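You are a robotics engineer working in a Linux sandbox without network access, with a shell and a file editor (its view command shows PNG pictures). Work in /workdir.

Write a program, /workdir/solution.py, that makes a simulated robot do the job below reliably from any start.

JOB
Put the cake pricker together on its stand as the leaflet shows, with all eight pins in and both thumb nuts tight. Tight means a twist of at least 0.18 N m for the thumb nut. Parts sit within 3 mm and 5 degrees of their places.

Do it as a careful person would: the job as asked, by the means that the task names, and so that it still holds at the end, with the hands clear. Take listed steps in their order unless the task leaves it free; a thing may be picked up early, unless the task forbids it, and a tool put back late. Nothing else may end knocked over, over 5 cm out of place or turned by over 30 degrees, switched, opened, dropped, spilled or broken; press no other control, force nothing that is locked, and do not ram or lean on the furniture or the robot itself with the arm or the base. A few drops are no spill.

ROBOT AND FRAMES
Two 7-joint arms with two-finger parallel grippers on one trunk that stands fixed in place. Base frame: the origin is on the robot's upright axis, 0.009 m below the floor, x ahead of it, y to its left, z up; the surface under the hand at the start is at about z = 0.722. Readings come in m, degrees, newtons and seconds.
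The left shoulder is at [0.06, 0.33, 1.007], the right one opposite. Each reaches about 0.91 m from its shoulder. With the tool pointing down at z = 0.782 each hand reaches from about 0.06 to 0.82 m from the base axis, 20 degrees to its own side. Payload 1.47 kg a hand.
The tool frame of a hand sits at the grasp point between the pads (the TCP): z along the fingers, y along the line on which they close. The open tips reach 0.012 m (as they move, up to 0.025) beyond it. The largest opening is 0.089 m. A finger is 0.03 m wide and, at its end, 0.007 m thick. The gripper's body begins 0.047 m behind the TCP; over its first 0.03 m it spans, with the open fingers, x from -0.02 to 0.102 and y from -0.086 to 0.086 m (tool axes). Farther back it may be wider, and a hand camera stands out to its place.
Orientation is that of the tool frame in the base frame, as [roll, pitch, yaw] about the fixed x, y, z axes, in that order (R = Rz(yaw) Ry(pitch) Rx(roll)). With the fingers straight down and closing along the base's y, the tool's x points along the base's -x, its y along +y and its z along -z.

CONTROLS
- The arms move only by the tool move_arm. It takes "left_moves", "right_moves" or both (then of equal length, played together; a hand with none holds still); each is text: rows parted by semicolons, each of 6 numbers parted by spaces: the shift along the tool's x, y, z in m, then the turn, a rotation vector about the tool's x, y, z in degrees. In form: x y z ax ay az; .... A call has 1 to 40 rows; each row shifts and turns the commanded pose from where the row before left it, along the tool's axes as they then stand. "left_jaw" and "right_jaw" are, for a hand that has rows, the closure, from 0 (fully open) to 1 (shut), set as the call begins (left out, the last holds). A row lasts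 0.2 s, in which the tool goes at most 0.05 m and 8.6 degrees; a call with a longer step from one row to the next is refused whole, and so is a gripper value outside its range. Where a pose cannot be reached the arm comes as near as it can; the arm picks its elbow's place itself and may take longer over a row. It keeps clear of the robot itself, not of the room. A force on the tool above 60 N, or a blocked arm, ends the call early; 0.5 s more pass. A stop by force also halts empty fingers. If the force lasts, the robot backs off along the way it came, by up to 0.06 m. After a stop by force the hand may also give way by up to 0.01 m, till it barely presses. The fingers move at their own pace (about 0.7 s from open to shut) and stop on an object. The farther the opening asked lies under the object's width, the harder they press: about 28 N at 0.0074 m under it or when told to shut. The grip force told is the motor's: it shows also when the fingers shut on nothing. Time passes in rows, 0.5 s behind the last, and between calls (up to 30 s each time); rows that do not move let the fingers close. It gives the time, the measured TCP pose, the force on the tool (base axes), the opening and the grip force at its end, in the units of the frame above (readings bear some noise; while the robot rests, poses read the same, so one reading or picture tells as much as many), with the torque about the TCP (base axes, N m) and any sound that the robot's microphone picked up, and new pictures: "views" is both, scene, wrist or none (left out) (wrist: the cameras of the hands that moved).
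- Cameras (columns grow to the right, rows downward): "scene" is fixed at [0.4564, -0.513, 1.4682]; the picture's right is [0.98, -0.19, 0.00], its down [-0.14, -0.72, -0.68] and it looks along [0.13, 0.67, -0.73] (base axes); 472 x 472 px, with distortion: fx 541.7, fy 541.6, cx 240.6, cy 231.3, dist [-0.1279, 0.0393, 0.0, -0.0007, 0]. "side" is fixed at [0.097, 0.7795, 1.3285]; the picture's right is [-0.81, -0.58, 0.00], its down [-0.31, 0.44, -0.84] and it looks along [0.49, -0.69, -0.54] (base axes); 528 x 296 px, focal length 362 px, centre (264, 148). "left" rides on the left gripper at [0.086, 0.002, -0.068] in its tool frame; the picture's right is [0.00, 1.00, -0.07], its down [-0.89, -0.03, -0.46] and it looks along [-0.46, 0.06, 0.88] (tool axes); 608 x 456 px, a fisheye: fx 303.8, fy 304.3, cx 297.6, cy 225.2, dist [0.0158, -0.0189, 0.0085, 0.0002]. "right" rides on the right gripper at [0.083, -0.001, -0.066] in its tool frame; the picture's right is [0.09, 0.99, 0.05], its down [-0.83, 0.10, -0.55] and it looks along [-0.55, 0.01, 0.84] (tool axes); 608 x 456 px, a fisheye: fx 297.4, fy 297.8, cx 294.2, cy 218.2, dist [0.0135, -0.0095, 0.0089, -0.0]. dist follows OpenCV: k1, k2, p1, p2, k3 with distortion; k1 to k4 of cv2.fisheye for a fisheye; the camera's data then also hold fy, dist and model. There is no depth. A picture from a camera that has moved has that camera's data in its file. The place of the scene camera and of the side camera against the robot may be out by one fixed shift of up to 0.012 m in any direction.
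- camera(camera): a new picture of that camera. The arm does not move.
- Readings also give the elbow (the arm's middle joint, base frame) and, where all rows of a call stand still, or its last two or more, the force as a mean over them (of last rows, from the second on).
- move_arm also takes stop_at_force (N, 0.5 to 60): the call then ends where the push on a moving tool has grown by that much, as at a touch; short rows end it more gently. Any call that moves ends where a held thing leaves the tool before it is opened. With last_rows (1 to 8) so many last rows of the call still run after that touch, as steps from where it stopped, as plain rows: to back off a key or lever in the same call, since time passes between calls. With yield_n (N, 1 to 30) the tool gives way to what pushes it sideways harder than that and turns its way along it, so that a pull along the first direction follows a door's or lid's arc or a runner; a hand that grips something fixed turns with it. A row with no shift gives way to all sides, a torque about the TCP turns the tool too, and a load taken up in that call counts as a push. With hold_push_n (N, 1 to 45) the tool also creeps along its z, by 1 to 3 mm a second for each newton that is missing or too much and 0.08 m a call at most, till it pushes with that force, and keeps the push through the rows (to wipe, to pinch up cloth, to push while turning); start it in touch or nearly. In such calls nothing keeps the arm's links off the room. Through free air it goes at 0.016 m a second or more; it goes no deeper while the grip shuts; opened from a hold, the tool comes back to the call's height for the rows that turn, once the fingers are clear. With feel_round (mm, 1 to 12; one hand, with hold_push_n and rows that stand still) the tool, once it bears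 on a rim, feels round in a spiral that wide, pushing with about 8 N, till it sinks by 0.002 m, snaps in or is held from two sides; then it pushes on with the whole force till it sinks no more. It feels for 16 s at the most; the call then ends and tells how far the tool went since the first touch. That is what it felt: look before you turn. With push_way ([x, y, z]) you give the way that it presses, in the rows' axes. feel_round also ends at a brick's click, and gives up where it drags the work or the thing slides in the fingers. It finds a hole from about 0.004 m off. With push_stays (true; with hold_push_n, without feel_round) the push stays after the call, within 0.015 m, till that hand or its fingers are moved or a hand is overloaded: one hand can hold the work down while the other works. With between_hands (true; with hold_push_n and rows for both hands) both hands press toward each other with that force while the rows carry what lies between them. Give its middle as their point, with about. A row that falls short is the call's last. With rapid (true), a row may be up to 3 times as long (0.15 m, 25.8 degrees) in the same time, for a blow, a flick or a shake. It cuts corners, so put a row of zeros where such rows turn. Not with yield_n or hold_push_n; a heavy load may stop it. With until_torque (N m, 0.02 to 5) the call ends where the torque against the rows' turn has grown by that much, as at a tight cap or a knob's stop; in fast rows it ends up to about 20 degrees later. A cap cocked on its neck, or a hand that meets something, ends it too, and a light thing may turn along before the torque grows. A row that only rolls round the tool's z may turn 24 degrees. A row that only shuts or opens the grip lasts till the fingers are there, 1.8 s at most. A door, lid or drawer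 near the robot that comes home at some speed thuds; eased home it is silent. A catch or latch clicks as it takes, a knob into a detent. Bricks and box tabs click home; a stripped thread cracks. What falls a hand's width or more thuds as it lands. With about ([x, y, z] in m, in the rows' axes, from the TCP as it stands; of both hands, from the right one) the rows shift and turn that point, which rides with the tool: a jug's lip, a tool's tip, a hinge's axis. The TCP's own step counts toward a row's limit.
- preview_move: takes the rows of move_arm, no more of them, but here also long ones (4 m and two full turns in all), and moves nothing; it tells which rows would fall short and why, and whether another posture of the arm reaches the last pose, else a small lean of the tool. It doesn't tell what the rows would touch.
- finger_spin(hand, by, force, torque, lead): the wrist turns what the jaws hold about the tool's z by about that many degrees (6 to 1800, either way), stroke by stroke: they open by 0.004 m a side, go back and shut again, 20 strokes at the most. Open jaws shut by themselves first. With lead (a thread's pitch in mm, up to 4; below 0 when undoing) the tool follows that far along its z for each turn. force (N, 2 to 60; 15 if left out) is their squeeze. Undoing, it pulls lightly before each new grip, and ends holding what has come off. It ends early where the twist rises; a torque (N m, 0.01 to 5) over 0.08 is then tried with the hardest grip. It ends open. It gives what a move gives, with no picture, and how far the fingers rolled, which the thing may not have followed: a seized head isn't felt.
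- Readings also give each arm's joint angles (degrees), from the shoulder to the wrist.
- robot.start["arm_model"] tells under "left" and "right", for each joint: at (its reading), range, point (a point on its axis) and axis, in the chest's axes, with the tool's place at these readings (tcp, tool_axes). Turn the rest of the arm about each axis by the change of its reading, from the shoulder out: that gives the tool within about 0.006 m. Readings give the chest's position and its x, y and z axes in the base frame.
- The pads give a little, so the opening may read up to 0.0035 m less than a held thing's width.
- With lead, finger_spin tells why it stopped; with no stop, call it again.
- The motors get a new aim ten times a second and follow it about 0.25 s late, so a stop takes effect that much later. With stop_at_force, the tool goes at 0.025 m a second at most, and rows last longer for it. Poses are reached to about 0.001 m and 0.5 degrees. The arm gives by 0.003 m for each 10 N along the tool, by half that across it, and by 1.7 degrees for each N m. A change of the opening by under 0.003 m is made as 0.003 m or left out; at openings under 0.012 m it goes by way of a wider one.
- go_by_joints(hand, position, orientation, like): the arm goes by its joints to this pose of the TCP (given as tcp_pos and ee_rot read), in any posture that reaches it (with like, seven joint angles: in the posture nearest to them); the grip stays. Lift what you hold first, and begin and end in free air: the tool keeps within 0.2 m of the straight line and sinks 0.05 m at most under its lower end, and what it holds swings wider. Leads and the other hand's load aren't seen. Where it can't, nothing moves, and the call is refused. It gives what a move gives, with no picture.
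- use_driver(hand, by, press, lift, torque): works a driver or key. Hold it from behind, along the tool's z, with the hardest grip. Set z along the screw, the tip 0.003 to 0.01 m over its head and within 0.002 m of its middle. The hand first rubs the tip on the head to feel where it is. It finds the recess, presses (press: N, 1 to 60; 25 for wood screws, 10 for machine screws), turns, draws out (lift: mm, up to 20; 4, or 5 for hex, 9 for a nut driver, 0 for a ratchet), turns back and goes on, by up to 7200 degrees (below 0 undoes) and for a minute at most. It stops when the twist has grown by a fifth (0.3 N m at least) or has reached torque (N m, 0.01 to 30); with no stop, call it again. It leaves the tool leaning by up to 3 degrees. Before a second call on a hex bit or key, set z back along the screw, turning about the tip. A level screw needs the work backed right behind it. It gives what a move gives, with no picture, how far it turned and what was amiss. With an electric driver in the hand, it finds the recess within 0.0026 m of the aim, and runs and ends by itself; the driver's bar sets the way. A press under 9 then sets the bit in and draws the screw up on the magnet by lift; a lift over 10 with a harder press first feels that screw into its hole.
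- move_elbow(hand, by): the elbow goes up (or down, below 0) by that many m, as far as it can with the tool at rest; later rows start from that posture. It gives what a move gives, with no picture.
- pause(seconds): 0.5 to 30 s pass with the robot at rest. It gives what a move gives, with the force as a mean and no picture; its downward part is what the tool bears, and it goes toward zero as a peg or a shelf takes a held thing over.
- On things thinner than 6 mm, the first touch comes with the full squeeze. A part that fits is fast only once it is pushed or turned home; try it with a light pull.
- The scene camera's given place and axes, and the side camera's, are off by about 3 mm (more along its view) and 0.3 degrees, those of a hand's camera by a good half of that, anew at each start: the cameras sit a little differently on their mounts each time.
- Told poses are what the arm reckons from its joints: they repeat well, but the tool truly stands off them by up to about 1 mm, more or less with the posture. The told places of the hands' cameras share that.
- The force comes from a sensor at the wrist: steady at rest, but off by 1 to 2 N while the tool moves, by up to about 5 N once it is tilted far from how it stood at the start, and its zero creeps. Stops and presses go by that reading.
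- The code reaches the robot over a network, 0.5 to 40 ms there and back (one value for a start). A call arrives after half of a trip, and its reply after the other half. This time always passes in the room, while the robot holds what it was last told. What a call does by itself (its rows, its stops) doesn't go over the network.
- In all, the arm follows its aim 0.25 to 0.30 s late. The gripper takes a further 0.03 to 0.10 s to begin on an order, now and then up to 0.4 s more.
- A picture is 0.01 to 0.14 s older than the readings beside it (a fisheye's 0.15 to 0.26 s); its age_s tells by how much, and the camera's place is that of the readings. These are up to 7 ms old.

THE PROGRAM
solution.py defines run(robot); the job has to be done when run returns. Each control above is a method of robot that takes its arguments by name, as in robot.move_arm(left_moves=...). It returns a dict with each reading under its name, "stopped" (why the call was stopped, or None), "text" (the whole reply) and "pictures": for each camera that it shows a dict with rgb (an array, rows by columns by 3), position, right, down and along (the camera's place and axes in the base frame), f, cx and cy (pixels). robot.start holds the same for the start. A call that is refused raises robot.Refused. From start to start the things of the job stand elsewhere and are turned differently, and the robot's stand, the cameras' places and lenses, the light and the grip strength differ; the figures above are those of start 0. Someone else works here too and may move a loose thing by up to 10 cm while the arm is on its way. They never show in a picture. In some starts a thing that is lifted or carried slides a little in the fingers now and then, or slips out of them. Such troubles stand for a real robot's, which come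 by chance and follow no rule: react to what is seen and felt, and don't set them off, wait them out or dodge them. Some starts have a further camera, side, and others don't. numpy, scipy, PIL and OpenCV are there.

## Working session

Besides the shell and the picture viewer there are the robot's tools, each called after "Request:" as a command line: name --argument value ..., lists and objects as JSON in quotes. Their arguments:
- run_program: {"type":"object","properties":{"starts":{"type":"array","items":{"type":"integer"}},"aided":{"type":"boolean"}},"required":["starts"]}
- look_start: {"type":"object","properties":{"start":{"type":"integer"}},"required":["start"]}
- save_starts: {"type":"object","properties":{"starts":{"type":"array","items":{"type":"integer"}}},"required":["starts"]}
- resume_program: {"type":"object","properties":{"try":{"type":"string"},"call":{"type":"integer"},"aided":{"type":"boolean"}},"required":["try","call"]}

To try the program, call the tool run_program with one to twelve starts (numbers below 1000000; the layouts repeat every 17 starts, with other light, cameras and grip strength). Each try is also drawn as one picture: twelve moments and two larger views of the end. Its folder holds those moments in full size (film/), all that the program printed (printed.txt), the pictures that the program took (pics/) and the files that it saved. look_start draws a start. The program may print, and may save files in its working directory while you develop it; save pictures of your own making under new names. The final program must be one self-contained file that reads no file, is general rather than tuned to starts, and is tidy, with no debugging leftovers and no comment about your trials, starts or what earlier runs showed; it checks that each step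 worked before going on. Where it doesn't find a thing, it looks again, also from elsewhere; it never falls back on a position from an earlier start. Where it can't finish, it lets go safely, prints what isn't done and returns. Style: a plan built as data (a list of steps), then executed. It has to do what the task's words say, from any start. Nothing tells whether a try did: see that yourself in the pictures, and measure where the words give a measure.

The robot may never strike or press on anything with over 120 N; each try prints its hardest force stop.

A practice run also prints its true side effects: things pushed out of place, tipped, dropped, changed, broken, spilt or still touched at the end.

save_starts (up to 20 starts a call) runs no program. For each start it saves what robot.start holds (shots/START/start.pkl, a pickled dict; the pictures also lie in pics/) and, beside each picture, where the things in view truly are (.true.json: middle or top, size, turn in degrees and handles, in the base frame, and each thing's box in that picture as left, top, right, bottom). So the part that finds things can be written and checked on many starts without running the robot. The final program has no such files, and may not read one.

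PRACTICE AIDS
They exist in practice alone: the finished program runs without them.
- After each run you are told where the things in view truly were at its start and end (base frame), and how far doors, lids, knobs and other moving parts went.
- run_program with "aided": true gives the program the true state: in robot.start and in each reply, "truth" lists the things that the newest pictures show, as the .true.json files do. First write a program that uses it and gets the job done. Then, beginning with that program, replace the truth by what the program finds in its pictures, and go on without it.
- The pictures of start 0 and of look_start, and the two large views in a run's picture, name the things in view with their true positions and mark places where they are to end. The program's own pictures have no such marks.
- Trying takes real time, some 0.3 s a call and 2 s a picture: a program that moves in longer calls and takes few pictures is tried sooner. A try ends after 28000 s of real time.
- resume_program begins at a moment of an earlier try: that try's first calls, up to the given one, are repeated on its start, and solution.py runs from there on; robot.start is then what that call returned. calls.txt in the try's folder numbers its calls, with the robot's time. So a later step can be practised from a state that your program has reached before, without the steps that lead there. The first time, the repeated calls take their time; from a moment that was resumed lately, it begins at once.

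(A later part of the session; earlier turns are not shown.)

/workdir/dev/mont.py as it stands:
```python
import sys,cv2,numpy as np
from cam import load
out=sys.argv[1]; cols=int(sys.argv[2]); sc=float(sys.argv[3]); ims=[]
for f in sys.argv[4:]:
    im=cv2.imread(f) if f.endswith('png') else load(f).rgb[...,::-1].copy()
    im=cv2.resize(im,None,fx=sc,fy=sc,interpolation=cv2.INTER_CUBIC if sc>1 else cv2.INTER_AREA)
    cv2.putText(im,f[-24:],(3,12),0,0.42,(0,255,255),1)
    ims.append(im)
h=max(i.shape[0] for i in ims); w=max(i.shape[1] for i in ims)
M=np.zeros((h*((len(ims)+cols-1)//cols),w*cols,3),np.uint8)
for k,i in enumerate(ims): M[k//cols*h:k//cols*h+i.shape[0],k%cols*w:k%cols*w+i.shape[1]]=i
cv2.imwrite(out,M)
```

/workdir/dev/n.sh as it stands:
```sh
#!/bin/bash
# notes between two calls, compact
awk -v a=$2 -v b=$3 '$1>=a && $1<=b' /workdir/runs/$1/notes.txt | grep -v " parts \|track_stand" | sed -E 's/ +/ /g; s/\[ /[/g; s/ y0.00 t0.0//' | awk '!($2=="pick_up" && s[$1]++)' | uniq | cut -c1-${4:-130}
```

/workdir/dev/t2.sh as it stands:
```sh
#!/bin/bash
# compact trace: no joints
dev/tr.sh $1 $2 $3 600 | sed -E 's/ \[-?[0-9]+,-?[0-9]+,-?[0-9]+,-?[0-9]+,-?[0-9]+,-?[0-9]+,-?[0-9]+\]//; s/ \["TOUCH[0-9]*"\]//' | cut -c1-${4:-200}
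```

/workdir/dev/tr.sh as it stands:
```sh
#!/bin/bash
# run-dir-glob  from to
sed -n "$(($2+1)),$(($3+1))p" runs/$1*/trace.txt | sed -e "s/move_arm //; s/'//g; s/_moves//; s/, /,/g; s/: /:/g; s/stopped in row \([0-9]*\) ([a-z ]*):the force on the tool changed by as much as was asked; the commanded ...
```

```bash
cd /workdir; dev/n.sh 053_start58 84 110 160; echo; dev/t2.sh 053_start58 86 98 220
```

```text
88 point lean -0.0 -> -2.0 side -0.5 q1.38
97 FAILED put pin 1 into the front row
105 stock True table 0.7111 [612. 169.6 767.3] y92.43 t0.0 3 [[499, 56, 718]] 2
110 shaft [498.1 56.2 714.3] h105.0 s-4.8 q0.798
110 grasp c33 [498.1 56.2 714.3] y-75.00 t85.2 left h-75 l-16

86 {left:3,left_jaw:1.0} 213.1 [0.6154,-0.0965,0.7968] [-179.9,0.0,-62.5] [-0.1,0.1,1.7] [-0.01,0.02,0.01] 0.0109 28.1  
87 {left:7} 215.0 [0.6154,-0.0962,0.8548] [-179.9,0.0,-62.6] [0.1,-0.2,0.3] [0.05,0.02,0.01] 0.0109 28.0  
88 {left:13,V} 218.2 [0.5074,0.1644,0.9078] [180.0,0.1,-20.6] [0.0,0.1,0.6] [0.01,0.0,0.01] 0.0109 28.5  
89 {left:6,V} 220.0 [0.5762,0.1795,0.8936] [-180.0,0.1,-16.6] [-0.4,0.0,0.5] [0.01,-0.05,0.02] 0.0109 27.7  
90 {left:10} 222.7 [0.5949,0.2102,0.8605] [180.0,0.1,-12.7] [0.4,0.2,0.2] [-0.02,0.07,0.01] 0.0109 27.9  
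91 {left:20,saf:2.5} 223.4 [0.5952,0.2103,0.8584] [180.0,0.1,-12.7] [0.3,-0.1,0.7] [0.02,0.04,0.02] 0.0 23.1 stopped in row 3 (left hand):the held thing left the tool; the commanded pose is now the measured one [stopped 
92 {left:5} 225.0 [0.592,0.2112,0.8606] [180.0,0.1,-12.7] [0.1,0.0,0.4] [0.03,0.01,0.01] 0.0 23.3  
93 {left:21,saf:2.5} 229.8 [0.5927,0.2108,0.8413] [180.0,0.1,-12.7] [0.0,0.1,0.6] [-0.01,0.0,0.02] 0.0 22.5  
94 {left:6,saf:3} 231.5 [0.5922,0.2112,0.8271] [180.0,0.1,-12.7] [-0.1,-0.2,0.3] [0.05,-0.01,0.01] 0.0 22.5  
95 {left:3,left_jaw:0.91} 232.9 [0.5922,0.2112,0.8271] [180.0,0.1,-12.7] [-0.1,-0.2,0.1] [0.04,-0.02,0.01] 0.0082 0.0  
96 {left:6} 234.6 [0.5923,0.2111,0.8826] [180.0,0.1,-12.7] [-0.3,0.1,0.4] [0.0,-0.04,0.0] 0.0082 0.0  
97 {left:7,left_jaw:0.0,V} 236.6 [0.5744,0.179,0.8918] [180.0,-0.1,-16.4] [0.0,-0.3,0.2] [0.05,0.0,0.02] 0.0887 0.0  
98 {left:15} 240.3 [0.3999,0.5606,0.9903] [179.9,0.1,34.0] [-0.2,-0.3,0.2] [0.06,-0.03,0.0] 0.0887 0.0  
```

```bash
cd /workdir; dev/n.sh 053_start58 176 196 160; echo; dev/t2.sh 053_start58 178 189 220; echo ======; dev/n.sh 053_start63 180 200 160; dev/t2.sh 053_start63 181 192 220
```

```text
188 FAILED put pin 2 into the front row
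196 stock True table 0.7111 [612.9 168.4 767.3] y92.58 t0.0 2 [[538, 203, 717]] 2

178 {left:13,saf:2.5} 398.9 [0.5934,0.1844,0.8513] [179.7,-0.8,-15.5] [-0.4,-0.1,0.6] [0.02,-0.07,0.01] 0.0105 28.5 TOUCH6
179 {left:6} 400.7 [0.5939,0.1791,0.8532] [179.7,-0.8,-15.5] [-0.9,-0.2,0.4] [0.05,-0.13,0.01] 0.0105 28.0  
180 {left:13,saf:2.5} 402.4 [0.5942,0.1793,0.8513] [179.7,-0.8,-15.5] [-0.4,-0.1,0.8] [0.02,-0.08,0.01] 0.0105 27.3 TOUCH6
181 {left:6} 404.1 [0.5951,0.1832,0.8535] [-179.8,-0.8,-15.5] [0.0,-0.1,0.2] [0.02,0.01,0.01] 0.0105 27.8  
182 {left:13,saf:2.5} 405.7 [0.5952,0.1835,0.8513] [-179.8,-0.8,-15.5] [-0.5,-0.6,0.3] [0.09,-0.1,0.01] 0.0105 27.8 TOUCH5
183 {left:7} 407.7 [0.5889,0.1823,0.8529] [-179.8,-0.8,-15.5] [-0.2,-0.2,0.3] [0.04,-0.02,0.01] 0.0105 27.8  
184 {left:13,saf:2.5} 410.9 [0.589,0.1822,0.8431] [-179.8,-0.7,-15.5] [-0.6,-0.1,0.3] [0.03,-0.02,0.01] 0.0105 27.5  
185 {left:9,saf:3} 413.5 [0.5879,0.1827,0.8161] [-179.9,-0.6,-15.5] [-0.7,-0.6,0.5] [0.07,0.04,0.02] 0.0105 28.4 TOUCH9
186 {left:3,left_jaw:0.792} 414.9 [0.5878,0.1827,0.8161] [-179.9,-0.6,-15.5] [-0.1,-0.1,0.6] [0.03,-0.02,0.01] 0.0184 0.1  
187 {left:6} 416.7 [0.5878,0.1829,0.8717] [-179.9,-0.6,-15.5] [-0.3,-0.7,0.6] [0.12,-0.04,0.01] 0.0184 0.2  
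188 {left:7,left_jaw:0.0,V} 418.6 [0.566,0.1807,0.8894] [-179.8,-3.8,-16.6] [-0.1,-0.3,0.4] [0.06,-0.01,0.02] 0.0887 0.1  
189 {left:15} 422.3 [0.3999,0.5592,0.9924] [-179.9,0.1,34.2] [0.0,-0.6,0.3] [0.11,-0.01,0.02] 0.0887 0.0  
======
180 pick_up [511.9 131.1 708.6] y-147.00 t85.2 d [-0.3 -0.2 0. ] q0.71
184 point lean -37.2 -> -43.6 side -5.4 q0.13
191 FAILED put pin 4 into the front row
199 stock True table 0.7062 [631.2 159.7 761.4] y103.14 t0.0 0 [[542, 68, 712]] 2
181 {left:3} 449.9 [0.5052,0.1265,0.7316] [-179.9,-48.2,32.9] [-0.1,0.4,0.2] [-0.07,0.01,-0.05] 0.0213 0.1  
182 {left:3,left_jaw:1.0} 451.3 [0.5052,0.1265,0.7316] [-179.9,-48.2,32.9] [-0.1,0.6,0.3] [-0.09,0.02,-0.07] 0.0099 27.5  
183 {left:7} 453.2 [0.5048,0.1267,0.7884] [-179.9,-48.2,32.9] [0.1,0.4,0.0] [-0.05,0.03,-0.03] 0.0099 27.9  
184 {left:19,V} 457.6 [0.5335,0.1357,0.894] [179.8,0.1,-22.4] [-0.5,0.2,-0.2] [-0.02,-0.08,-0.02] 0.0099 28.1  
185 {left:9,V} 460.2 [0.5412,0.1858,0.8763] [-179.9,-31.9,-17.1] [-0.1,0.3,-0.2] [-0.04,0.02,0.0] 0.0099 27.6  
186 {left:35} 468.0 [0.6053,0.1056,0.8398] [-179.8,37.1,-156.0] [0.0,0.5,0.1] [-0.07,0.04,-0.03] 0.0099 27.7  
187 {left:20,saf:2.5} 472.6 [0.6043,0.1062,0.8225] [-179.8,37.1,-155.9] [-0.3,0.2,0.2] [-0.04,0.0,-0.02] 0.0099 27.4  
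188 {left:6,saf:3} 474.3 [0.6044,0.1055,0.8083] [-179.8,37.1,-155.9] [-0.2,0.5,0.2] [-0.08,0.0,-0.04] 0.0099 27.8  
189 {left:3,left_jaw:0.799} 475.6 [0.6044,0.1055,0.8083] [-179.8,37.1,-155.9] [-0.3,0.4,0.3] [-0.06,-0.01,-0.03] 0.0177 0.0  
190 {left:6} 477.4 [0.5742,0.0923,0.8523] [-179.9,37.1,-155.9] [-0.1,0.6,0.2] [-0.09,0.02,-0.06] 0.0177 0.0  
191 {left:34,left_jaw:0.0,V} 484.9 [0.5396,0.186,0.8756] [-179.6,-32.1,-17.0] [-0.1,0.2,-0.1] [-0.03,0.02,-0.01] 0.0885 0.0  
192 {left:15} 488.7 [0.4007,0.5607,0.987] [-179.8,0.0,34.0] [-0.2,0.2,0.0] [-0.01,-0.03,-0.01] 0.0885 0.1  
```

```bash
cd /workdir; cat src/40_hand.py
```

```text
# ---------------------------------------------------------------- the hands

FULL_OPENING = 0.089
FINGER_HALF = 0.015
CAMERA_AT = np.array([0.085, 0.0, -0.067])
EASY_POSTURE = [0, 0, 0, 130, 0, 60, 0]


def attitude(heading, lean=0.0):
    """Tool axes with the camera side toward the heading and the fingers leaning that way from plumb."""
    return Rotation.from_euler("ZY", (heading, -lean), degrees=True).as_matrix() @ np.diag([1.0, -1.0, -1.0])


def tool_heading(axes):
    return bearing(axes[:, 1]) + 90


def tool_for(point, axes, held_at):
    """The tool pose that brings a point given in tool axes to a point in the room."""
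    return Pose(point - axes @ np.asarray(held_at, float), axes)


def pinch(point, heading, lean, width):
    """The tool pose for a grip of this width at a point, with the fingers' lowest edge level with it."""
    inset = np.clip(1.5 * MM / np.tan(np.radians(max(abs(lean), 1))), min(width / 4, 6 * MM), FINGER_HALF)
    inset *= np.clip((48 - abs(lean)) / 16, 0, 1)
    side = 1 if lean >= 0 else -1
    corner = (-side * FINGER_HALF, 0, tip_reach(width))
    return tool_for(point - toward(heading) * side * inset, attitude(heading, lean), corner)


def upright_lean(held):
    """The lean of the tool at which a held part stands upright."""
    return np.degrees(np.arctan2(held.axes[0, 2], -held.axes[2, 2]))


@cache
def gripper_hull(opening):
    """Points on the outside of the fingers, their linkage, the camera and the wrist (tool axes)."""
    gap, tip = opening / 2 / MM, tip_reach(opening) / MM
    parts = [box(np.linspace(-20, 102, 13), (-24, 0, 24), (-47, -71, -95)), cylinder(46, range(-200, -79, 20)),
             cylinder(100, (-215,)), cylinder(116, (-250,))]
    for side, back in itertools.product((-1, 1), range(0, 73, 8)):
        outer = np.interp(back, (0, 8, 16, 26, 38, 50, 72), (7, 8, 12, 15, 22, 34, 52))
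        half, across = 15 if back < 48 else 20, side * np.linspace(gap, gap + outer, 2 + back // 32)
        parts.append(box(np.linspace(-half, half, 5), across, (tip - back,)))
    return np.vstack(parts)


def crowding(tool, opening, obstacles):
    """A cost that grows as the gripper at this pose comes near the obstacles."""
    gap = clearance(tool.at(gripper_hull(opening)), obstacles) / MM
    return max(0, 12 - gap) + 15 * max(0, 4 - gap)


def screened(point, tool, obstacles):
    """Whether an obstacle stands between a point and the camera of the tool at this pose."""
    return clearance(np.linspace(point, tool.at(CAMERA_AT), 24)[2:], obstacles) < 2 * MM


class Hand:
    """One arm with its gripper and camera. Its aim is the pose last commanded."""

    def __init__(self, robot, side):
        self.robot, self.side = robot, side
        self.sign = 1 if side == "left" else -1
        self.reply = robot.start
        self.aim, self.set_down_at = self.pose, None
        self.mount, self.gains = np.zeros(3), np.ones(3, np.float32)
        model = robot.start["arm_model"][side]
        joints = np.array(model["point"])
        self.shoulder = joints[0] + robot.start["chest position"]
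        self.span = norm(joints[3] - joints[0]) + norm(joints[4] - joints[3])
        wrist, along = model["tcp"] - joints[5], np.array(model["axis"][6])
        self.wrist_offset, self.tool_length = norm(np.cross(wrist, along)), abs(wrist @ along)

    def reading(self, name):
        return self.reply[f"{self.side}_{name}"]

    @property
    def pose(self):
        axes = Rotation.from_euler("xyz", self.reading("ee_rot"), degrees=True).as_matrix()
        return Pose(self.reading("tcp_pos"), axes)

    @property
    def width(self):
        return self.reading("width")

    @property
    def force(self):
        return np.array(self.reading("contact_force"))

    @property
    def twist(self):
        return self.reading("wrist_torque")[2]

    def outward(self, point):
        return bearing(point - self.shoulder)

    def wrist_turn(self, pose):
        return wrap(tool_heading(pose.axes) - self.outward(pose.place))

    def spare_reach(self, pose):
        """How much farther the arm could stretch with the tool at this pose; negative if out of reach."""
        flange = (pose.at((0, 0, -self.tool_length)) - self.shoulder) @ pose.axes
        return self.span - np.hypot(flange[2], norm(flange[:2]) - self.wrist_offset)

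    def within_reach(self, pose):
        """The pose, drawn toward the shoulder at its height if it is too far out."""
        for _ in range(5):
            pose = pose.shifted(toward(self.outward(pose.place)) * min(0, self.spare_reach(pose) - 0.5 * MM))
        return pose

    def strain(self, pose):
        """A cost that grows as a pose nears the end of the arm's reach or of the wrist's range."""
        spare = self.spare_reach(pose) / MM
        return (max(0, 15 - spare) + 200 * max(0, 2 - spare)
                + 0.02 * abs(self.wrist_turn(pose)) + 2 * max(0, abs(self.wrist_turn(pose)) - 135))

    def call(self, control, **arguments):
        self.reply = getattr(self.robot, control)(**arguments)
        return self.reply

    def view(self):
        """The picture in the last reply."""
        return View(self.reply["pictures"][self.side], self.pose, self.width).corrected(self.mount, self.gains)

    def path(self, goals, step):
        """Poses a row apart that lead through the goals, turning the wrist the way its range allows."""
        poses, here = [], self.aim
        forearm, bend, roll = self.reading("joint angles")[4:]
        wrist = self.sign * (roll + forearm * np.cos(np.radians(bend)))
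        wrist += wrap(self.wrist_turn(here) - wrist)
        for goal in goals:
            swing = wrap(tool_heading(goal.axes) - tool_heading(here.axes))
            if abs(swing) > 20:
                swing = self.wrist_turn(goal) - wrist + self.outward(goal.place) - self.outward(here.place)
            wrist += swing - self.outward(goal.place) + self.outward(here.place)
            rest = turn_vector((turn(UP, swing) @ here.axes).T @ goal.axes)
            count = max(1, int(np.ceil(max(norm(goal.place - here.place) / step, (abs(swing) + norm(rest)) / 8))))
            for t in np.arange(1, count + 1) / count:
                axes = turn(UP, swing * t) @ here.axes @ turn(rest, norm(rest) * t)
                poses.append(self.within_reach(Pose(here.place + t * (goal.place - here.place), axes)))
            here = goal
        return poses

    def play(self, poses, opening=None, look=False, **options):
        """Run through the poses, one a row; tells whether a touch or the like ended it early."""
        for first in range(0, len(poses), 40):
            rows = []
            for pose in poses[first:first + 40]:
                row = np.append(self.aim.local(pose.place), turn_vector(self.aim.axes.T @ pose.axes))
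                rows.append(" ".join(f"{value:.6f}" for value in row))
                self.aim = pose
            arguments = {f"{self.side}_moves": "; ".join(rows), **options}
            if opening is not None:
                arguments[f"{self.side}_jaw"] = float(np.clip(1 - opening / FULL_OPENING, 0, 1))
            if look and first + 40 >= len(poses):
                arguments["views"] = "wrist"
            if self.call("move_arm", **arguments)["stopped"]:
                self.aim = self.pose
                return True
        return False

    def move(self, *goals, step=0.04, opening=None, look=False):
        """Move through free air and come to rest."""
        goals = goals or [self.aim]
        for _ in range(3):
            poses = self.path(goals, step)
            if self.play(poses + poses[-1:] * 2, opening, look):
                raise Setback(f"the {self.side} hand was stopped: {self.reply['stopped']}")
            if norm(self.pose.at(CAMERA_AT) - self.aim.at(CAMERA_AT)) < 2.5 * MM:
                return
            self.aim, goals = self.pose, goals[-1:]
            if norm(self.force) > 8:
                raise Setback(f"the {self.side} hand met something on its way")
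        raise OutOfReach(f"the {self.side} hand did not reach its pose")

    def look(self, *goals, step=0.04, opening=None):
        self.move(*goals, step=step, opening=opening, look=True)
        return self.view()

    def feel(self, goal, force, step=0.002):
        """Move gently toward a goal; tells whether something was touched on the way."""
        before = self.force
        return self.play(self.path([goal] * 3, step), stop_at_force=force) or norm(self.force - before) > force

    def weigh(self):
        """The downward force that the tool bears at rest."""
        return -self.call("pause", seconds=1.0)[f"{self.side}_mean force"][2]

    def set_opening(self, opening):
        self.play([self.aim] * 3, opening)

    def grip(self, width, name):
        self.set_opening(0)
        self.set_down_at = self.aim
        if abs(self.width - width) > 1.5 * MM + 0.06 * width:
            raise Setback(f"the {self.side} hand did not get a proper hold of the {name}")

    @property
    def holds(self):
        return self.set_down_at is not None and self.width > 1.5 * MM

    def release(self):
        """Open the fingers a little and draw them back."""
        self.set_opening(self.width + 8 * MM)
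        self.set_down_at = None
        self.move(self.aim.backed(0.055), step=0.015)

    def spin(self, angle, torque):
        """Screw the nut between the fingers on by an angle at most; tells whether it resisted with the torque."""
        stopped = self.call("finger_spin", hand=self.side, by=angle, force=15, torque=torque, lead=0.8)["stopped"]
        self.aim = self.pose
        if stopped and "twist" not in stopped:
            raise Setback(f"the {self.side} hand was stopped: {stopped}")
        return bool(stopped)

    def unwind(self, goal):
        """Take up a pose in free air with the elbow high and the rolling joints far from their ends."""
        if np.abs(self.reading("joint angles")[::2]).max() > 100:
            orientation = Rotation.from_matrix(goal.axes).as_euler("xyz", degrees=True)
            with suppress(self.robot.Refused):
                self.call("go_by_joints", hand=self.side, position=goal.place.tolist(),
                          orientation=orientation.tolist(), like=EASY_POSTURE)
            self.aim = self.pose
        with suppress(self.robot.Refused):
            self.call("move_elbow", hand=self.side, by=0.3)
```

```bash
cd /workdir; dev/n.sh 053_start58 150 178 160; echo; dev/t2.sh 053_start58 158 177 200
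```

```text
158 {left:13,saf:2.5} 365.5 [0.5915,0.1831,0.8512] [-179.8,-0.8,-16.0] [0.4,-0.6,0.7] [0.1,0.03,0.01] 0.0105 27.5 TOUCH6
159 {left:6} 367.2 [0.595,0.1804,0.8538] [179.7,-0.8,-15.5] [-0.3,-0.1,0.5] [0.02,-0.03,0.02] 0.0105 28.0  
160 {left:12,saf:2.5} 368.9 [0.5955,0.1805,0.8515] [179.7,-0.8,-15.5] [0.2,0.2,0.9] [-0.01,0.01,0.01] 0.0105 28.4 TOUCH6
161 {left:5} 370.4 [0.5958,0.182,0.8528] [179.7,-0.7,-15.5] [-0.3,0.0,0.4] [0.0,-0.04,0.01] 0.0105 28.3  
162 {left:13,saf:2.5} 372.1 [0.5961,0.1818,0.8516] [179.7,-0.8,-15.5] [0.0,-0.4,0.5] [0.08,-0.02,0.01] 0.0105 28.0 TOUCH6
163 {left:6} 373.8 [0.592,0.1791,0.8535] [-179.8,-0.8,-15.5] [-0.1,0.0,0.8] [0.02,0.0,0.01] 0.0105 27.9  
164 {left:13,saf:2.5} 375.4 [0.5924,0.1791,0.8517] [-179.8,-0.8,-15.5] [-0.2,0.0,1.3] [0.0,-0.07,0.01] 0.0105 28.5 TOUCH5
165 {left:6} 377.1 [0.5933,0.1841,0.8531] [179.7,-0.8,-15.5] [-0.5,-0.2,0.2] [0.04,-0.07,0.01] 0.0105 28.2  
166 {left:13,saf:2.5} 378.6 [0.5937,0.184,0.8514] [179.7,-0.8,-15.5] [-0.2,-0.1,0.8] [0.03,-0.06,0.02] 0.0105 27.7 TOUCH5
167 {left:6} 380.4 [0.5898,0.1815,0.8534] [-179.8,-0.8,-15.5] [-0.3,-0.1,0.5] [0.03,-0.04,0.01] 0.0105 28.0  
168 {left:13,saf:2.5} 382.1 [0.5898,0.1815,0.8517] [-179.8,-0.8,-15.5] [0.2,-0.3,0.6] [0.06,0.01,0.02] 0.0105 27.6 TOUCH6
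169 {left:5} 383.6 [0.5904,0.1837,0.8533] [179.7,-0.8,-15.5] [-0.2,-0.2,0.5] [0.04,-0.03,0.01] 0.0105 28.5  
170 {left:13,saf:2.5} 385.2 [0.5899,0.1838,0.8514] [179.7,-0.8,-15.5] [-0.3,0.2,1.4] [-0.02,-0.04,0.01] 0.0105 27.8 TOUCH5
171 {left:7} 387.2 [0.5971,0.1795,0.8532] [-179.8,-0.8,-16.0] [-0.6,-0.1,0.2] [0.03,-0.09,0.01] 0.0105 27.5  
172 {left:13,saf:2.5} 388.8 [0.5971,0.1793,0.8514] [-179.8,-0.8,-16.0] [-0.3,-0.3,0.3] [0.04,-0.09,0.02] 0.0105 28.0 TOUCH6
173 {left:5} 390.4 [0.5976,0.1815,0.8536] [179.7,-0.8,-15.5] [0.0,-0.3,0.6] [0.05,0.0,0.01] 0.0105 27.4  
174 {left:13,saf:2.5} 391.9 [0.5972,0.1816,0.8513] [179.7,-0.8,-15.5] [0.1,0.1,1.0] [-0.01,-0.01,0.01] 0.0105 28.2 TOUCH5
175 {left:7} 393.9 [0.5908,0.1798,0.8532] [-179.8,-0.7,-15.5] [-0.3,-0.2,0.7] [0.03,-0.03,0.01] 0.0105 27.5  
176 {left:13,saf:2.5} 395.6 [0.5909,0.1798,0.8514] [-179.8,-0.8,-15.5] [0.3,-0.1,1.0] [0.01,0.02,0.01] 0.0105 28.1 TOUCH6
177 {left:6} 397.3 [0.5933,0.1845,0.8538] [179.7,-0.8,-15.5] [0.0,-0.4,0.3] [0.06,0.0,0.01] 0.0105 28.0  
```

```bash
cd /workdir; dev/n.sh 053_start58 128 160 160; echo; dev/t2.sh 053_start58 136 157 200; ls runs/053_start58/pics | sed -n 1,200p | tr '\n' ' ' | cut -c1-2500
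```

```text
129 STEP 7 put pin 2 into the front row
129 grasp c3 [659. -50. 773.3] left h-7 l4
130 draw_pin [661.3 -52.1 773.3] d [2.3 -2.1 0. ] q1.00
135 point lean 4.0 -> 0.8 side 0.1 q1.40

136 {left:6,V} 327.4 [0.5655,0.1833,0.8896] [179.8,-3.8,-16.5] [-0.1,0.5,0.1] [-0.06,-0.01,0.01] 0.0105 28.2  
137 {left:10} 330.1 [0.593,0.1822,0.8605] [179.7,-0.8,-15.5] [-0.2,-0.3,0.2] [0.06,-0.02,0.02] 0.0105 27.9  
138 {left:20,saf:2.5} 333.3 [0.5932,0.1822,0.8516] [179.7,-0.8,-15.5] [0.1,-0.1,0.7] [0.02,-0.03,0.02] 0.0105 27.6 TOUCH13
139 {left:5} 334.8 [0.5916,0.1816,0.8535] [179.7,-0.8,-15.5] [-0.3,0.2,0.4] [-0.03,-0.03,0.01] 0.0105 28.4  
140 {left:13,saf:2.5} 336.5 [0.5921,0.1815,0.8517] [179.7,-0.8,-15.5] [0.1,-0.1,0.8] [0.02,-0.02,0.01] 0.0105 27.9 TOUCH6
141 {left:5} 338.0 [0.5941,0.1815,0.8538] [-179.8,-0.7,-16.0] [0.2,0.0,0.3] [0.01,0.03,0.01] 0.0105 27.9  
142 {left:13,saf:2.5} 339.5 [0.5944,0.1814,0.8517] [-179.8,-0.7,-16.0] [-0.2,-0.2,1.0] [0.03,-0.08,0.01] 0.0105 28.0 TOUCH5
143 {left:5} 341.1 [0.5927,0.1806,0.8535] [179.7,-0.7,-15.5] [-0.4,-0.4,0.1] [0.07,-0.06,0.02] 0.0105 27.5  
144 {left:13,saf:2.5} 342.7 [0.5931,0.1808,0.8517] [179.7,-0.7,-15.5] [-0.3,-0.2,0.7] [0.03,-0.09,0.02] 0.0105 27.6 TOUCH5
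145 {left:5} 344.2 [0.5922,0.1828,0.854] [-179.8,-0.7,-15.5] [-0.2,-0.3,0.1] [0.05,-0.03,0.01] 0.0105 27.5  
146 {left:13,saf:2.5} 345.9 [0.5927,0.1828,0.8517] [-179.8,-0.7,-15.5] [0.3,0.0,0.6] [0.01,0.01,0.02] 0.0105 28.1 TOUCH6
147 {left:6} 347.6 [0.5934,0.1803,0.8536] [179.7,-0.7,-15.5] [-0.1,0.1,0.5] [-0.01,-0.01,0.01] 0.0105 27.8  
148 {left:13,saf:2.5} 349.3 [0.5932,0.1806,0.8517] [179.7,-0.7,-15.5] [-0.2,-0.6,0.4] [0.1,-0.07,0.01] 0.0105 27.7 TOUCH6
149 {left:5} 350.8 [0.5946,0.1818,0.8536] [-179.8,-0.8,-15.5] [-0.2,0.0,0.3] [0.01,-0.03,0.01] 0.0105 28.0  
150 {left:13,saf:2.5} 352.4 [0.595,0.1818,0.8517] [-179.8,-0.8,-15.5] [0.3,-0.2,1.0] [0.03,0.0,0.01] 0.0105 27.8 TOUCH5
151 {left:6} 354.1 [0.5905,0.1831,0.8533] [179.7,-0.8,-15.5] [-0.1,0.0,0.1] [0.03,-0.02,0.01] 0.0105 28.0  
152 {left:13,saf:2.5} 355.7 [0.5908,0.1828,0.8518] [179.7,-0.8,-15.5] [0.1,-0.3,0.5] [0.05,-0.01,0.01] 0.0105 28.0 TOUCH6
153 {left:6} 357.5 [0.5961,0.1809,0.8534] [179.7,-0.8,-15.5] [0.0,0.1,0.4] [0.0,0.01,0.0] 0.0105 27.9  
154 {left:13,saf:2.5} 358.9 [0.5963,0.1808,0.8515] [179.7,-0.8,-15.5] [-0.4,-0.1,0.5] [0.02,-0.09,0.02] 0.0105 27.4 TOUCH4
155 {left:6} 360.6 [0.5904,0.1812,0.8533] [-179.8,-0.8,-15.5] [-0.4,0.3,0.3] [-0.03,-0.06,0.01] 0.0105 27.2  
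156 {left:13,saf:2.5} 362.2 [0.5908,0.181,0.8515] [-179.8,-0.8,-15.5] [0.3,0.0,0.6] [0.02,0.03,0.01] 0.0105 27.8 TOUCH5
157 {left:5} 363.8 [0.5912,0.1835,0.8536] [-179.8,-0.8,-16.0] [-0.3,-0.1,0.3] [0.02,-0.04,0.01] 0.0105 28.3  
000_left.json 000_left.png 000_right.json 000_right.png 000_scene.json 000_scene.png 000_side.json 000_side.png 007_right.json 007_right.png 008_right.json 008_right.png 013_left.json 013_left.png 014_left.json 014_left.png 015_left.json 015_left.png 017_left.json 017_left.png 024_left.json 024_left.png 025_left.json 025_left.png 032_left.json 032_left.png 034_left.json 034_left.png 040_left.json 040_left.png 042_left.json 042_left.png 049_left.json 049_left.png 055_right.json 055_right.png 062_right.json 062_right.png 064_right.json 064_right.png 071_right.json 071_right.png 075_left.json 075_left.png 077_left.json 077_left.png 083_left.json 083_left.png 084_left.json 084_left.png 091_left.json 091_left.png 092_left.json 092_left.png 098_left.json 098_left.png 100_left.json 100_left.png 107_left.json 107_left.png 108_left.json 108_left.png 114_left.json 114_left.png 115_left.json 115_left.png 124_left.json 124_left.png 128_right.json 128_right.png 129_right.json 129_right.png 133_left.json 133_left.png 134_left.json 134_left.png 135_left.json 135_left.png 136_left.json 136_left.png 138_left.json 138_left.png 139_left.json 139_left.png 140_left.json 140_left.png 141_left.json 141_left.png 142_left.json 142_left.png 150_left.json 150_left.png 162_left.json 162_left.png 163_left.json 163_left.png 168_left.json 168_left.png 169_left.json 169_left.png 226_left.json 226_left.png 229_right.json 229_right.png 230_right.json 230_right.png 234_left.json 234_left.png 235_left.json 235_left.png 236_left.json 236_left.png 237_left.json 237_left.png 238_left.json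 238_left.png 239_left.json 239_left.png 240_left.json 240_left.png 241_left.json 241_left.png 243_left.json 243_left.png 250_left.json 250_left.png 251_left.json 251_left.png 306_left.json 306_left.png 307_left.json 307_left.png 318_left.json 318_left.png 319_left.json 319_left.png 324_left.json 324_left.png 325_left.json 325_left.png 336_left.json 336_left.png 340_right.json 340_right.png 345_right.json 345_right.png 347_right.json 347_right.png 376_right.json 376_right.png 380_left.json 380_left.png 381_left.json 381_left.png 387_left.json 387_left.png 388_left.json 388_left.png 393_left.json 393_left.png 394_left.json 394_left.png 395_left.json 395_left.png 396_left.json 396_left.png 397_left.json 397_left.png 398_left.json 398_left.png 399_left.json 399_left.png 407_left.json 407_left.png 443_left.json 443_left.png 444_left.json 444_left.png 455_right.json 455_right.png 456_right.json 456_right.png 457_rig
```

```bash
cd /workdir; cat src/50_job.py
```

```text
# ---------------------------------------------------------------- the workplace

# Rounds of looks over the table: for each hand, places of the TCP (x, y) and leans.
SWEEPS = ({"right": ((0.57, -0.32, 28), (0.64, -0.08, 32)), "left": ((0.58, 0.48, 28), (0.62, 0.22, 32))},
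          {"left": ((0.70, 0.12, 38), (0.71, 0.42, 36)), "right": ((0.72, -0.32, 38), (0.72, -0.10, 40))},
          {"right": ((0.46, -0.02, 12), (0.45, -0.30, 12)), "left": ((0.45, 0.42, 12), (0.46, 0.14, 12))})

# The stand and the flat parts that are stacked on it, with the heights of their origins above its top.
Layer = namedtuple("Layer", "name shape level fit find")
STAND_LAYER = Layer("stand", STAND, 0.0, partial(fit_outline, STAND), find_stand)
PLATE_LAYER = Layer("pin plate", PLATE, PLATE_LEVEL, fit_plate, find_plate)
COVER_LAYER = Layer("cover", COVER, COVER_LEVEL, partial(fit_outline, COVER), find_cover)

ANY_WAY = freedom(0.01, 0.01, 5, 5)
AS_FALLEN = freedom(0.02, 0.01, 15, 10)
ON_THE_LEVEL = freedom(0.01, 0.5 * MM, 0, 5)
IN_PLAIN_SIGHT = np.array([0.039, 0.0, 0.117])


class Workplace:
    """What is known of the table and the parts, and how the hands get about and look."""

    def __init__(self, robot):
        self.hands = {side: Hand(robot, side) for side in ("left", "right")}
        self.table = np.mean([hand.pose.place[2] for hand in self.hands.values()]) - 0.3
        self.size = np.ones(3)
        self.stand, self.top, self.filled = None, STAND_LAYER, set()
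        self.loose, self.pins, self.strays, self.nuts, self.block = {}, [], [], [], None
        self.screwed_on, self.attempt, self.tried = set(), 0, []

    @property
    def tall(self):
        return self.size[2]

    @property
    def travel_height(self):
        return self.table + 0.035 + 0.165 * self.tall

    @property
    def open_spot(self):
        """A point on the open table in front of the stand."""
        spots = self.stand.at(box((0, -70, 70), (135,), (0,))) * FLAT + UP * self.table
        return max(spots, key=lambda spot: min([0.08] + [norm(nut.place - spot) for nut in self.nuts]))

    def home(self, layer):
        """The pose of a layer on the stand."""
        return self.stand.raised(layer.level * self.tall)

    def obstacles(self):
        """The things that stand on the table, each as a pose and a box."""
        rooms = STAND_ROOM + COVER_ROOM * (self.top is COVER_LAYER) + [NUT_ROOM + STUDS[k] for k in self.screwed_on]
        rooms += [room + PIN_HOLES[k] for room in PIN_ROOM for k in self.filled]
        found = [(self.stand, room) for room in rooms] + [(self.block, BLOCK)]
        found += [(self.loose.get("cover"), corners) for corners in (*COVER.solids, KNOB)]
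        found += [(pin, HEAD.solids[0]) for pin in self.pins] + [(nut, NUT.solids[0]) for nut in self.nuts]
        return [(pose, corners) for pose, corners in found if pose is not None]

    def obstacles_round(self, part, floor):
        """The obstacles that rise above a part's floor; behind the stand the leaflet may lean close beyond it."""
        found = [(pose, corners) for pose, corners in self.obstacles()
                 if pose is not part and pose.at(corners)[:, 2].max() > floor + 3 * MM]
        ahead, aside, _ = part.place - self.stand.place
        if ahead > 0.05 and abs(aside) < 0.3 and floor < self.table + 0.02:
            wall = Pose(part.place + (max(0.055, 0.13 - ahead), 0, 0), turn((0, 1, 0), 25))
            found.append((wall, box((0, 200), (-200, 200), (-50, 300))))
        return found

    def hazard(self, tool, opening, obstacles):
        """A cost that grows as the gripper nears the obstacles, or its camera or the wrist the table."""
        hull = gripper_hull(opening)
        height = (tool.at(hull[hull[:, 2] < -0.04])[:, 2].min() - self.table) / MM
        return crowding(tool, opening, obstacles) + max(0, 30 - height) + 15 * max(0, 12 - height)

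    # ---- getting about

    def rest(self, hand):
        place = np.array([0.40, 0.56 * hand.sign, self.table + 0.28])
        if norm(hand.aim.place - place) > 0.1:
            goal = Pose(place, attitude(hand.outward(place)))
            with suppress(OutOfReach):
                hand.move(*self.route(hand, goal))
            hand.unwind(goal)

    def clear_hands(self):
        for hand in sorted(self.hands.values(), key=lambda hand: -hand.aim.place[2]):
            self.rest(hand)

    def other_hand(self, hand):
        return next(other for other in self.hands.values() if other is not hand)

    def way_up(self, pose):
        """Poses that lead to the travelling height and an easy lean: first straight up, then also back."""
        rise = max(0, self.travel_height - pose.place[2])
        first, lean = min(rise, 0.04), 180 - pose.tilt
        back = pose.axes[:, 2] * FLAT * min(1.2, -1.8 * pose.axes[2, 2])
        top = pose.raised(rise).shifted(-back * (rise - first))
        if lean > 45:
            return [pose.raised(first), top.turned(turn(np.cross(UP, pose.axes[:, 2]), lean - 40))]
        return [pose.raised(first), top] if rise > MM else []

    def route(self, hand, goal):
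        """Poses that lead to a goal over everything that stands on the table."""
        here = hand.aim
        if norm((goal.place - here.place) * FLAT) < 0.015 and norm(turn_vector(here.axes.T @ goal.axes)) < 12:
            return [goal]
        return self.way_up(here) + self.way_up(goal)[::-1] + [goal]

    def travel(self, hand, goal, **options):
        """Bring a hand to a goal; by way of its resting place if its joints have wound too far for that."""
        self.rest(self.other_hand(hand))
        try:
            hand.move(*self.route(hand, goal), **options)
        except OutOfReach:
            self.rest(hand)
            hand.move(*self.route(hand, goal), **options)

    def go_and_look(self, hand, goal, opening=None):
        self.travel(hand, goal, opening=opening, look=True)
        return hand.view()

    def nearest_hand(self, point):
        return min(self.hands.values(), key=lambda hand: norm(hand.shoulder - point))

    def in_reach(self, point):
        return norm(self.nearest_hand(point).shoulder - point) < 0.98

    # ---- finding the parts

    def sweep(self, looks):
        views = []
        for side, places in looks.items():
            hand, own = self.hands[side], []
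            self.clear_hands()
            for x, y, lean in places:
                place = np.array([x, y, self.table + 0.27])
                goal = Pose(place, attitude(hand.outward(place) / 2, lean))
                own.append(hand.look(*self.route(hand, goal), opening=FULL_OPENING))
            if not hand.mount.any():
                hand.mount, hand.gains = mount_error(own), colour_gains(own)
            views += [view.corrected(hand.mount, hand.gains) for view in own]
        return views

    def survey(self):
        """Look over the table, from further places as long as something is missing or setbacks go on."""
        views = []
        for looks in SWEEPS:
            views += self.sweep(looks)
            seen = self.track_stand(views) if self.stand else self.measure_stand(views)
            if self.stand and self.take_stock(views) and seen and self.attempt < 3:
                return
        if not self.stand:
            raise Setback("the stand is not to be seen")

    def seats(self):
        """Where the middles of the pins' heads belong."""
        return self.home(PLATE_LAYER).at(PIN_HOLES + UP * HEAD_HEIGHT / 2)

    def loose_heads(self, views):
        """The middles of the heads of the pins that are not in the plate."""
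        seated = [self.seats()[hole] + cylinder(6.5, (-6, 6)) for hole in self.filled]
        heads = find_heads([view.without(seated) for view in views])
        return np.reshape([head for head in heads if self.in_reach(head)], (-1, 3))

    def measure_stand(self, views):
        """Find the stand for the first time, and from it the table's height and the parts' size."""
        heads = self.loose_heads(views)
        if not len(heads):
            return False
        level = np.abs(heads[:, None, 2] - heads[None, :, 2]) < 4 * MM
        height = np.median(heads[level[level.sum(1).argmax()], 2]) - HEAD_HEIGHT / 2
        unknown = freedom(0.02, 0.02, 0, 10, 0.1, 0.1)
        stand = find_stand(views, height, self.size, unknown)
        if stand is None:
            return False
        self.table = stand.place[2] - STAND_TOP * stand.size[2]
        hand = self.nearest_hand(stand.place)
        close = self.go_and_look(hand, tool_for(stand.place, attitude(hand.outward(stand.place), 15), IN_PLAIN_SIGHT))
        stand, share = fit_outline(STAND, stand, views + [close], unknown)
        if min(share, fit_outline(STAND, stand, [close], ON_THE_LEVEL)[1]) < 0.55:
            return False
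        self.stand, self.size = stand, stand.size
        self.table = stand.place[2] - STAND_TOP * self.tall
        return True

    def take_stock(self, views):
        """Note where the parts lie that are still to be put on; tells whether all were found."""
        free = AS_FALLEN if self.attempt else freedom(0.02, 0.01, 2, 10)
        self.loose = {layer.name: layer.find(views, self.table + 0.026 * self.tall, self.size, free)
                      or layer.find(views, self.home(layer).place[2], self.size, free)
                      for layer in (PLATE_LAYER, COVER_LAYER) if layer.level > self.top.level}
        enough_pins = self.top is COVER_LAYER or self.sort_pins(self.loose_heads(views))
        return self.sort_nuts(views) and enough_pins and None not in self.loose.values()

    def may_be_stray(self, point, seats):
        level = self.table - 3 * MM < point[2] < self.stand.place[2] + 0.07
        return level and self.in_reach(point) and np.all(norm(seats - point) > 9 * MM)

    def sort_pins(self, heads):
        """Tell the pins that stand at their block from those that have strayed; tells whether all are there."""
        known = [pin.place for pin in self.pins]
        standing = np.abs(heads[:, 2] - self.stand.place[2] - HEAD_HEIGHT / 2) < 9 * MM
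        if self.top is STAND_LAYER and standing.any():
            standing &= norm(heads - np.median(heads[standing], axis=0)) < 0.16
            self.locate_block(heads[standing])
        else:
            standing &= np.array([any(norm(head - place) < 5 * MM for place in known) for head in heads], bool)
        seats = self.seats()[sorted(self.filled)]
        self.pins = [Pose(head, None, self.size) for head in heads[standing]]
        self.strays = [head for head in heads[~standing] if self.may_be_stray(head, seats)]
        return len(self.pins) + len(self.strays) + len(self.filled) >= len(PIN_HOLES)

    def locate_block(self, heads):
        """Find the block by the pattern of the pins in it, which may match with a shift of whole holes."""
        block, count = match_pattern(heads, BLOCK_HOLES * self.size, 0.1, 5 * MM)
        if count >= 4:
            middles = block.at(box((-40, 0, 40), (-50, 0, 50), (0,)) * self.size)
            self.block = Pose(middles[norm(middles - heads.mean(0)).argmin()], block.axes, self.size)

    def sort_nuts(self, views):
        """Note the loose nuts, which count as strays after a setback with them; tells whether all are there."""
        wanted, cover = len(STUDS) - len(self.screwed_on), self.home(COVER_LAYER)
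        seats = cover.at(np.vstack([STUDS + UP * rise for rise in (0, 0.008, 0.016, 0.024)]))
        nuts = find_nuts(views, self.table + 4 * MM, self.size)
        self.nuts = [nut for nut in nuts if self.may_be_stray(nut.place, seats)][:wanted]
        if self.top is COVER_LAYER:
            lumps = [lump for lump in find_lumps(views)
                     if self.may_be_stray(lump, seats) and find_fallen_nut(views, lump, self.size)]
            self.strays = distinct([nut.at(NUT_MIDDLE) for nut in self.nuts] + lumps, 0.02)
        return len(self.strays if self.top is COVER_LAYER else self.nuts) >= wanted

    def track_stand(self, views):
        """Note where the stand is now, judged by the topmost part on it; tells whether that was seen."""
        guess = self.home(self.top)
        pose, share = self.top.fit(guess, views, ON_THE_LEVEL)
        if share < 0.55:
            pose = self.top.find(views, guess.place[2], self.size, ON_THE_LEVEL)
        if pose is not None:
            self.stand = Pose(self.stand.place + pose.place - guess.place, turn(UP, pose.heading % 180), self.size)
        return pose is not None

    def watch(self, hand, lean=0, opening=None):
        """Take a close look at the stand, from higher up first if it is not where it was."""
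        for rise in (0, 0.12, 0):
            point = self.home(self.top).place
            goal = tool_for(point, attitude(hand.outward(point), lean), IN_PLAIN_SIGHT)
            goal = goal.raised(rise + max(0, point[2] + 0.04 + 0.073 * self.tall - goal.place[2]))
            view = self.go_and_look(hand, goal, opening)
            if self.track_stand([view]) and not rise and norm(self.home(self.top).place - point) < 0.03:
                return view
        raise Setback(f"the {self.top.name} is not where it was")

    def count_pins(self, hand, lean=0):
        """Note which holes of the plate have a pin in them."""
        view, plate = self.watch(hand, lean, FULL_OPENING), self.home(PLATE_LAYER)
        (empty, _), (filled, _) = match_holes(view, plate_marks(view, plate.place), plate, 3 * MM)
        self.filled = self.filled - empty | filled
        self.strays = [head for head in self.strays if self.may_be_stray(head, self.seats()[sorted(self.filled)])]

    def look_round(self, point):
        """Close views of a point from four places, two of them slanted enough to see under the plate."""
        hand, views = self.nearest_hand(point), []
        heading, room = hand.outward(point), norm((point - hand.shoulder) * FLAT) - 0.39
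        for back, aside in ((0.2, 0.07), (0.2, -0.07), (0.06, -0.07), (0.06, 0.07)):
            back = min(back, room)
            place = point * FLAT + turn(UP, heading) @ (-back, aside, self.travel_height - 0.02)
            goal = Pose(place, attitude(heading, max(0, 165 * back)))
            views.append(hand.look(goal) if views else self.go_and_look(hand, goal, FULL_OPENING))
        return views
```

```bash
cd /workdir; python3 dev/mont.py /tmp/m.png 2 1 53_58:135 53_58:136 53_63:184 53_63:185; dev/t2.sh 053_start58 129 136 200
```

```text
129 {left:12,left_jaw:0.0,V} 312.3 [0.5202,0.197,0.8863] [179.7,-31.9,-16.4] [-0.4,-0.3,1.0] [0.05,0.05,0.04] 0.0887 0.1  
130 {left:14,left_jaw:0.764,V} 315.9 [0.6411,-0.0475,0.8354] [179.8,-3.7,-7.8] [-0.1,-0.4,0.1] [0.07,0.0,0.01] 0.0207 0.0  
131 {left:3} 317.1 [0.6584,-0.0518,0.8131] [179.8,-3.8,-7.8] [0.1,-0.2,0.7] [0.04,0.03,0.02] 0.0207 0.0  
132 {left:8,saf:3} 319.3 [0.6581,-0.0515,0.7964] [179.8,-3.7,-7.8] [-0.3,-0.3,0.5] [0.04,-0.03,0.02] 0.0207 0.1  
133 {left:3,left_jaw:1.0} 320.7 [0.6581,-0.0515,0.7965] [179.8,-3.7,-7.8] [-0.4,-0.2,0.5] [0.02,-0.06,0.02] 0.0105 28.0  
134 {left:7} 322.6 [0.6586,-0.0512,0.8548] [179.8,-3.7,-7.8] [-0.5,-0.2,0.1] [0.04,-0.07,0.01] 0.0105 27.7  
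135 {left:12,V} 325.6 [0.4992,0.1652,0.9066] [179.8,-3.8,-21.0] [0.2,0.2,0.3] [-0.02,0.03,0.01] 0.0105 28.0  
136 {left:6,V} 327.4 [0.5655,0.1833,0.8896] [179.8,-3.8,-16.5] [-0.1,0.5,0.1] [-0.06,-0.01,0.01] 0.0105 28.2  
```

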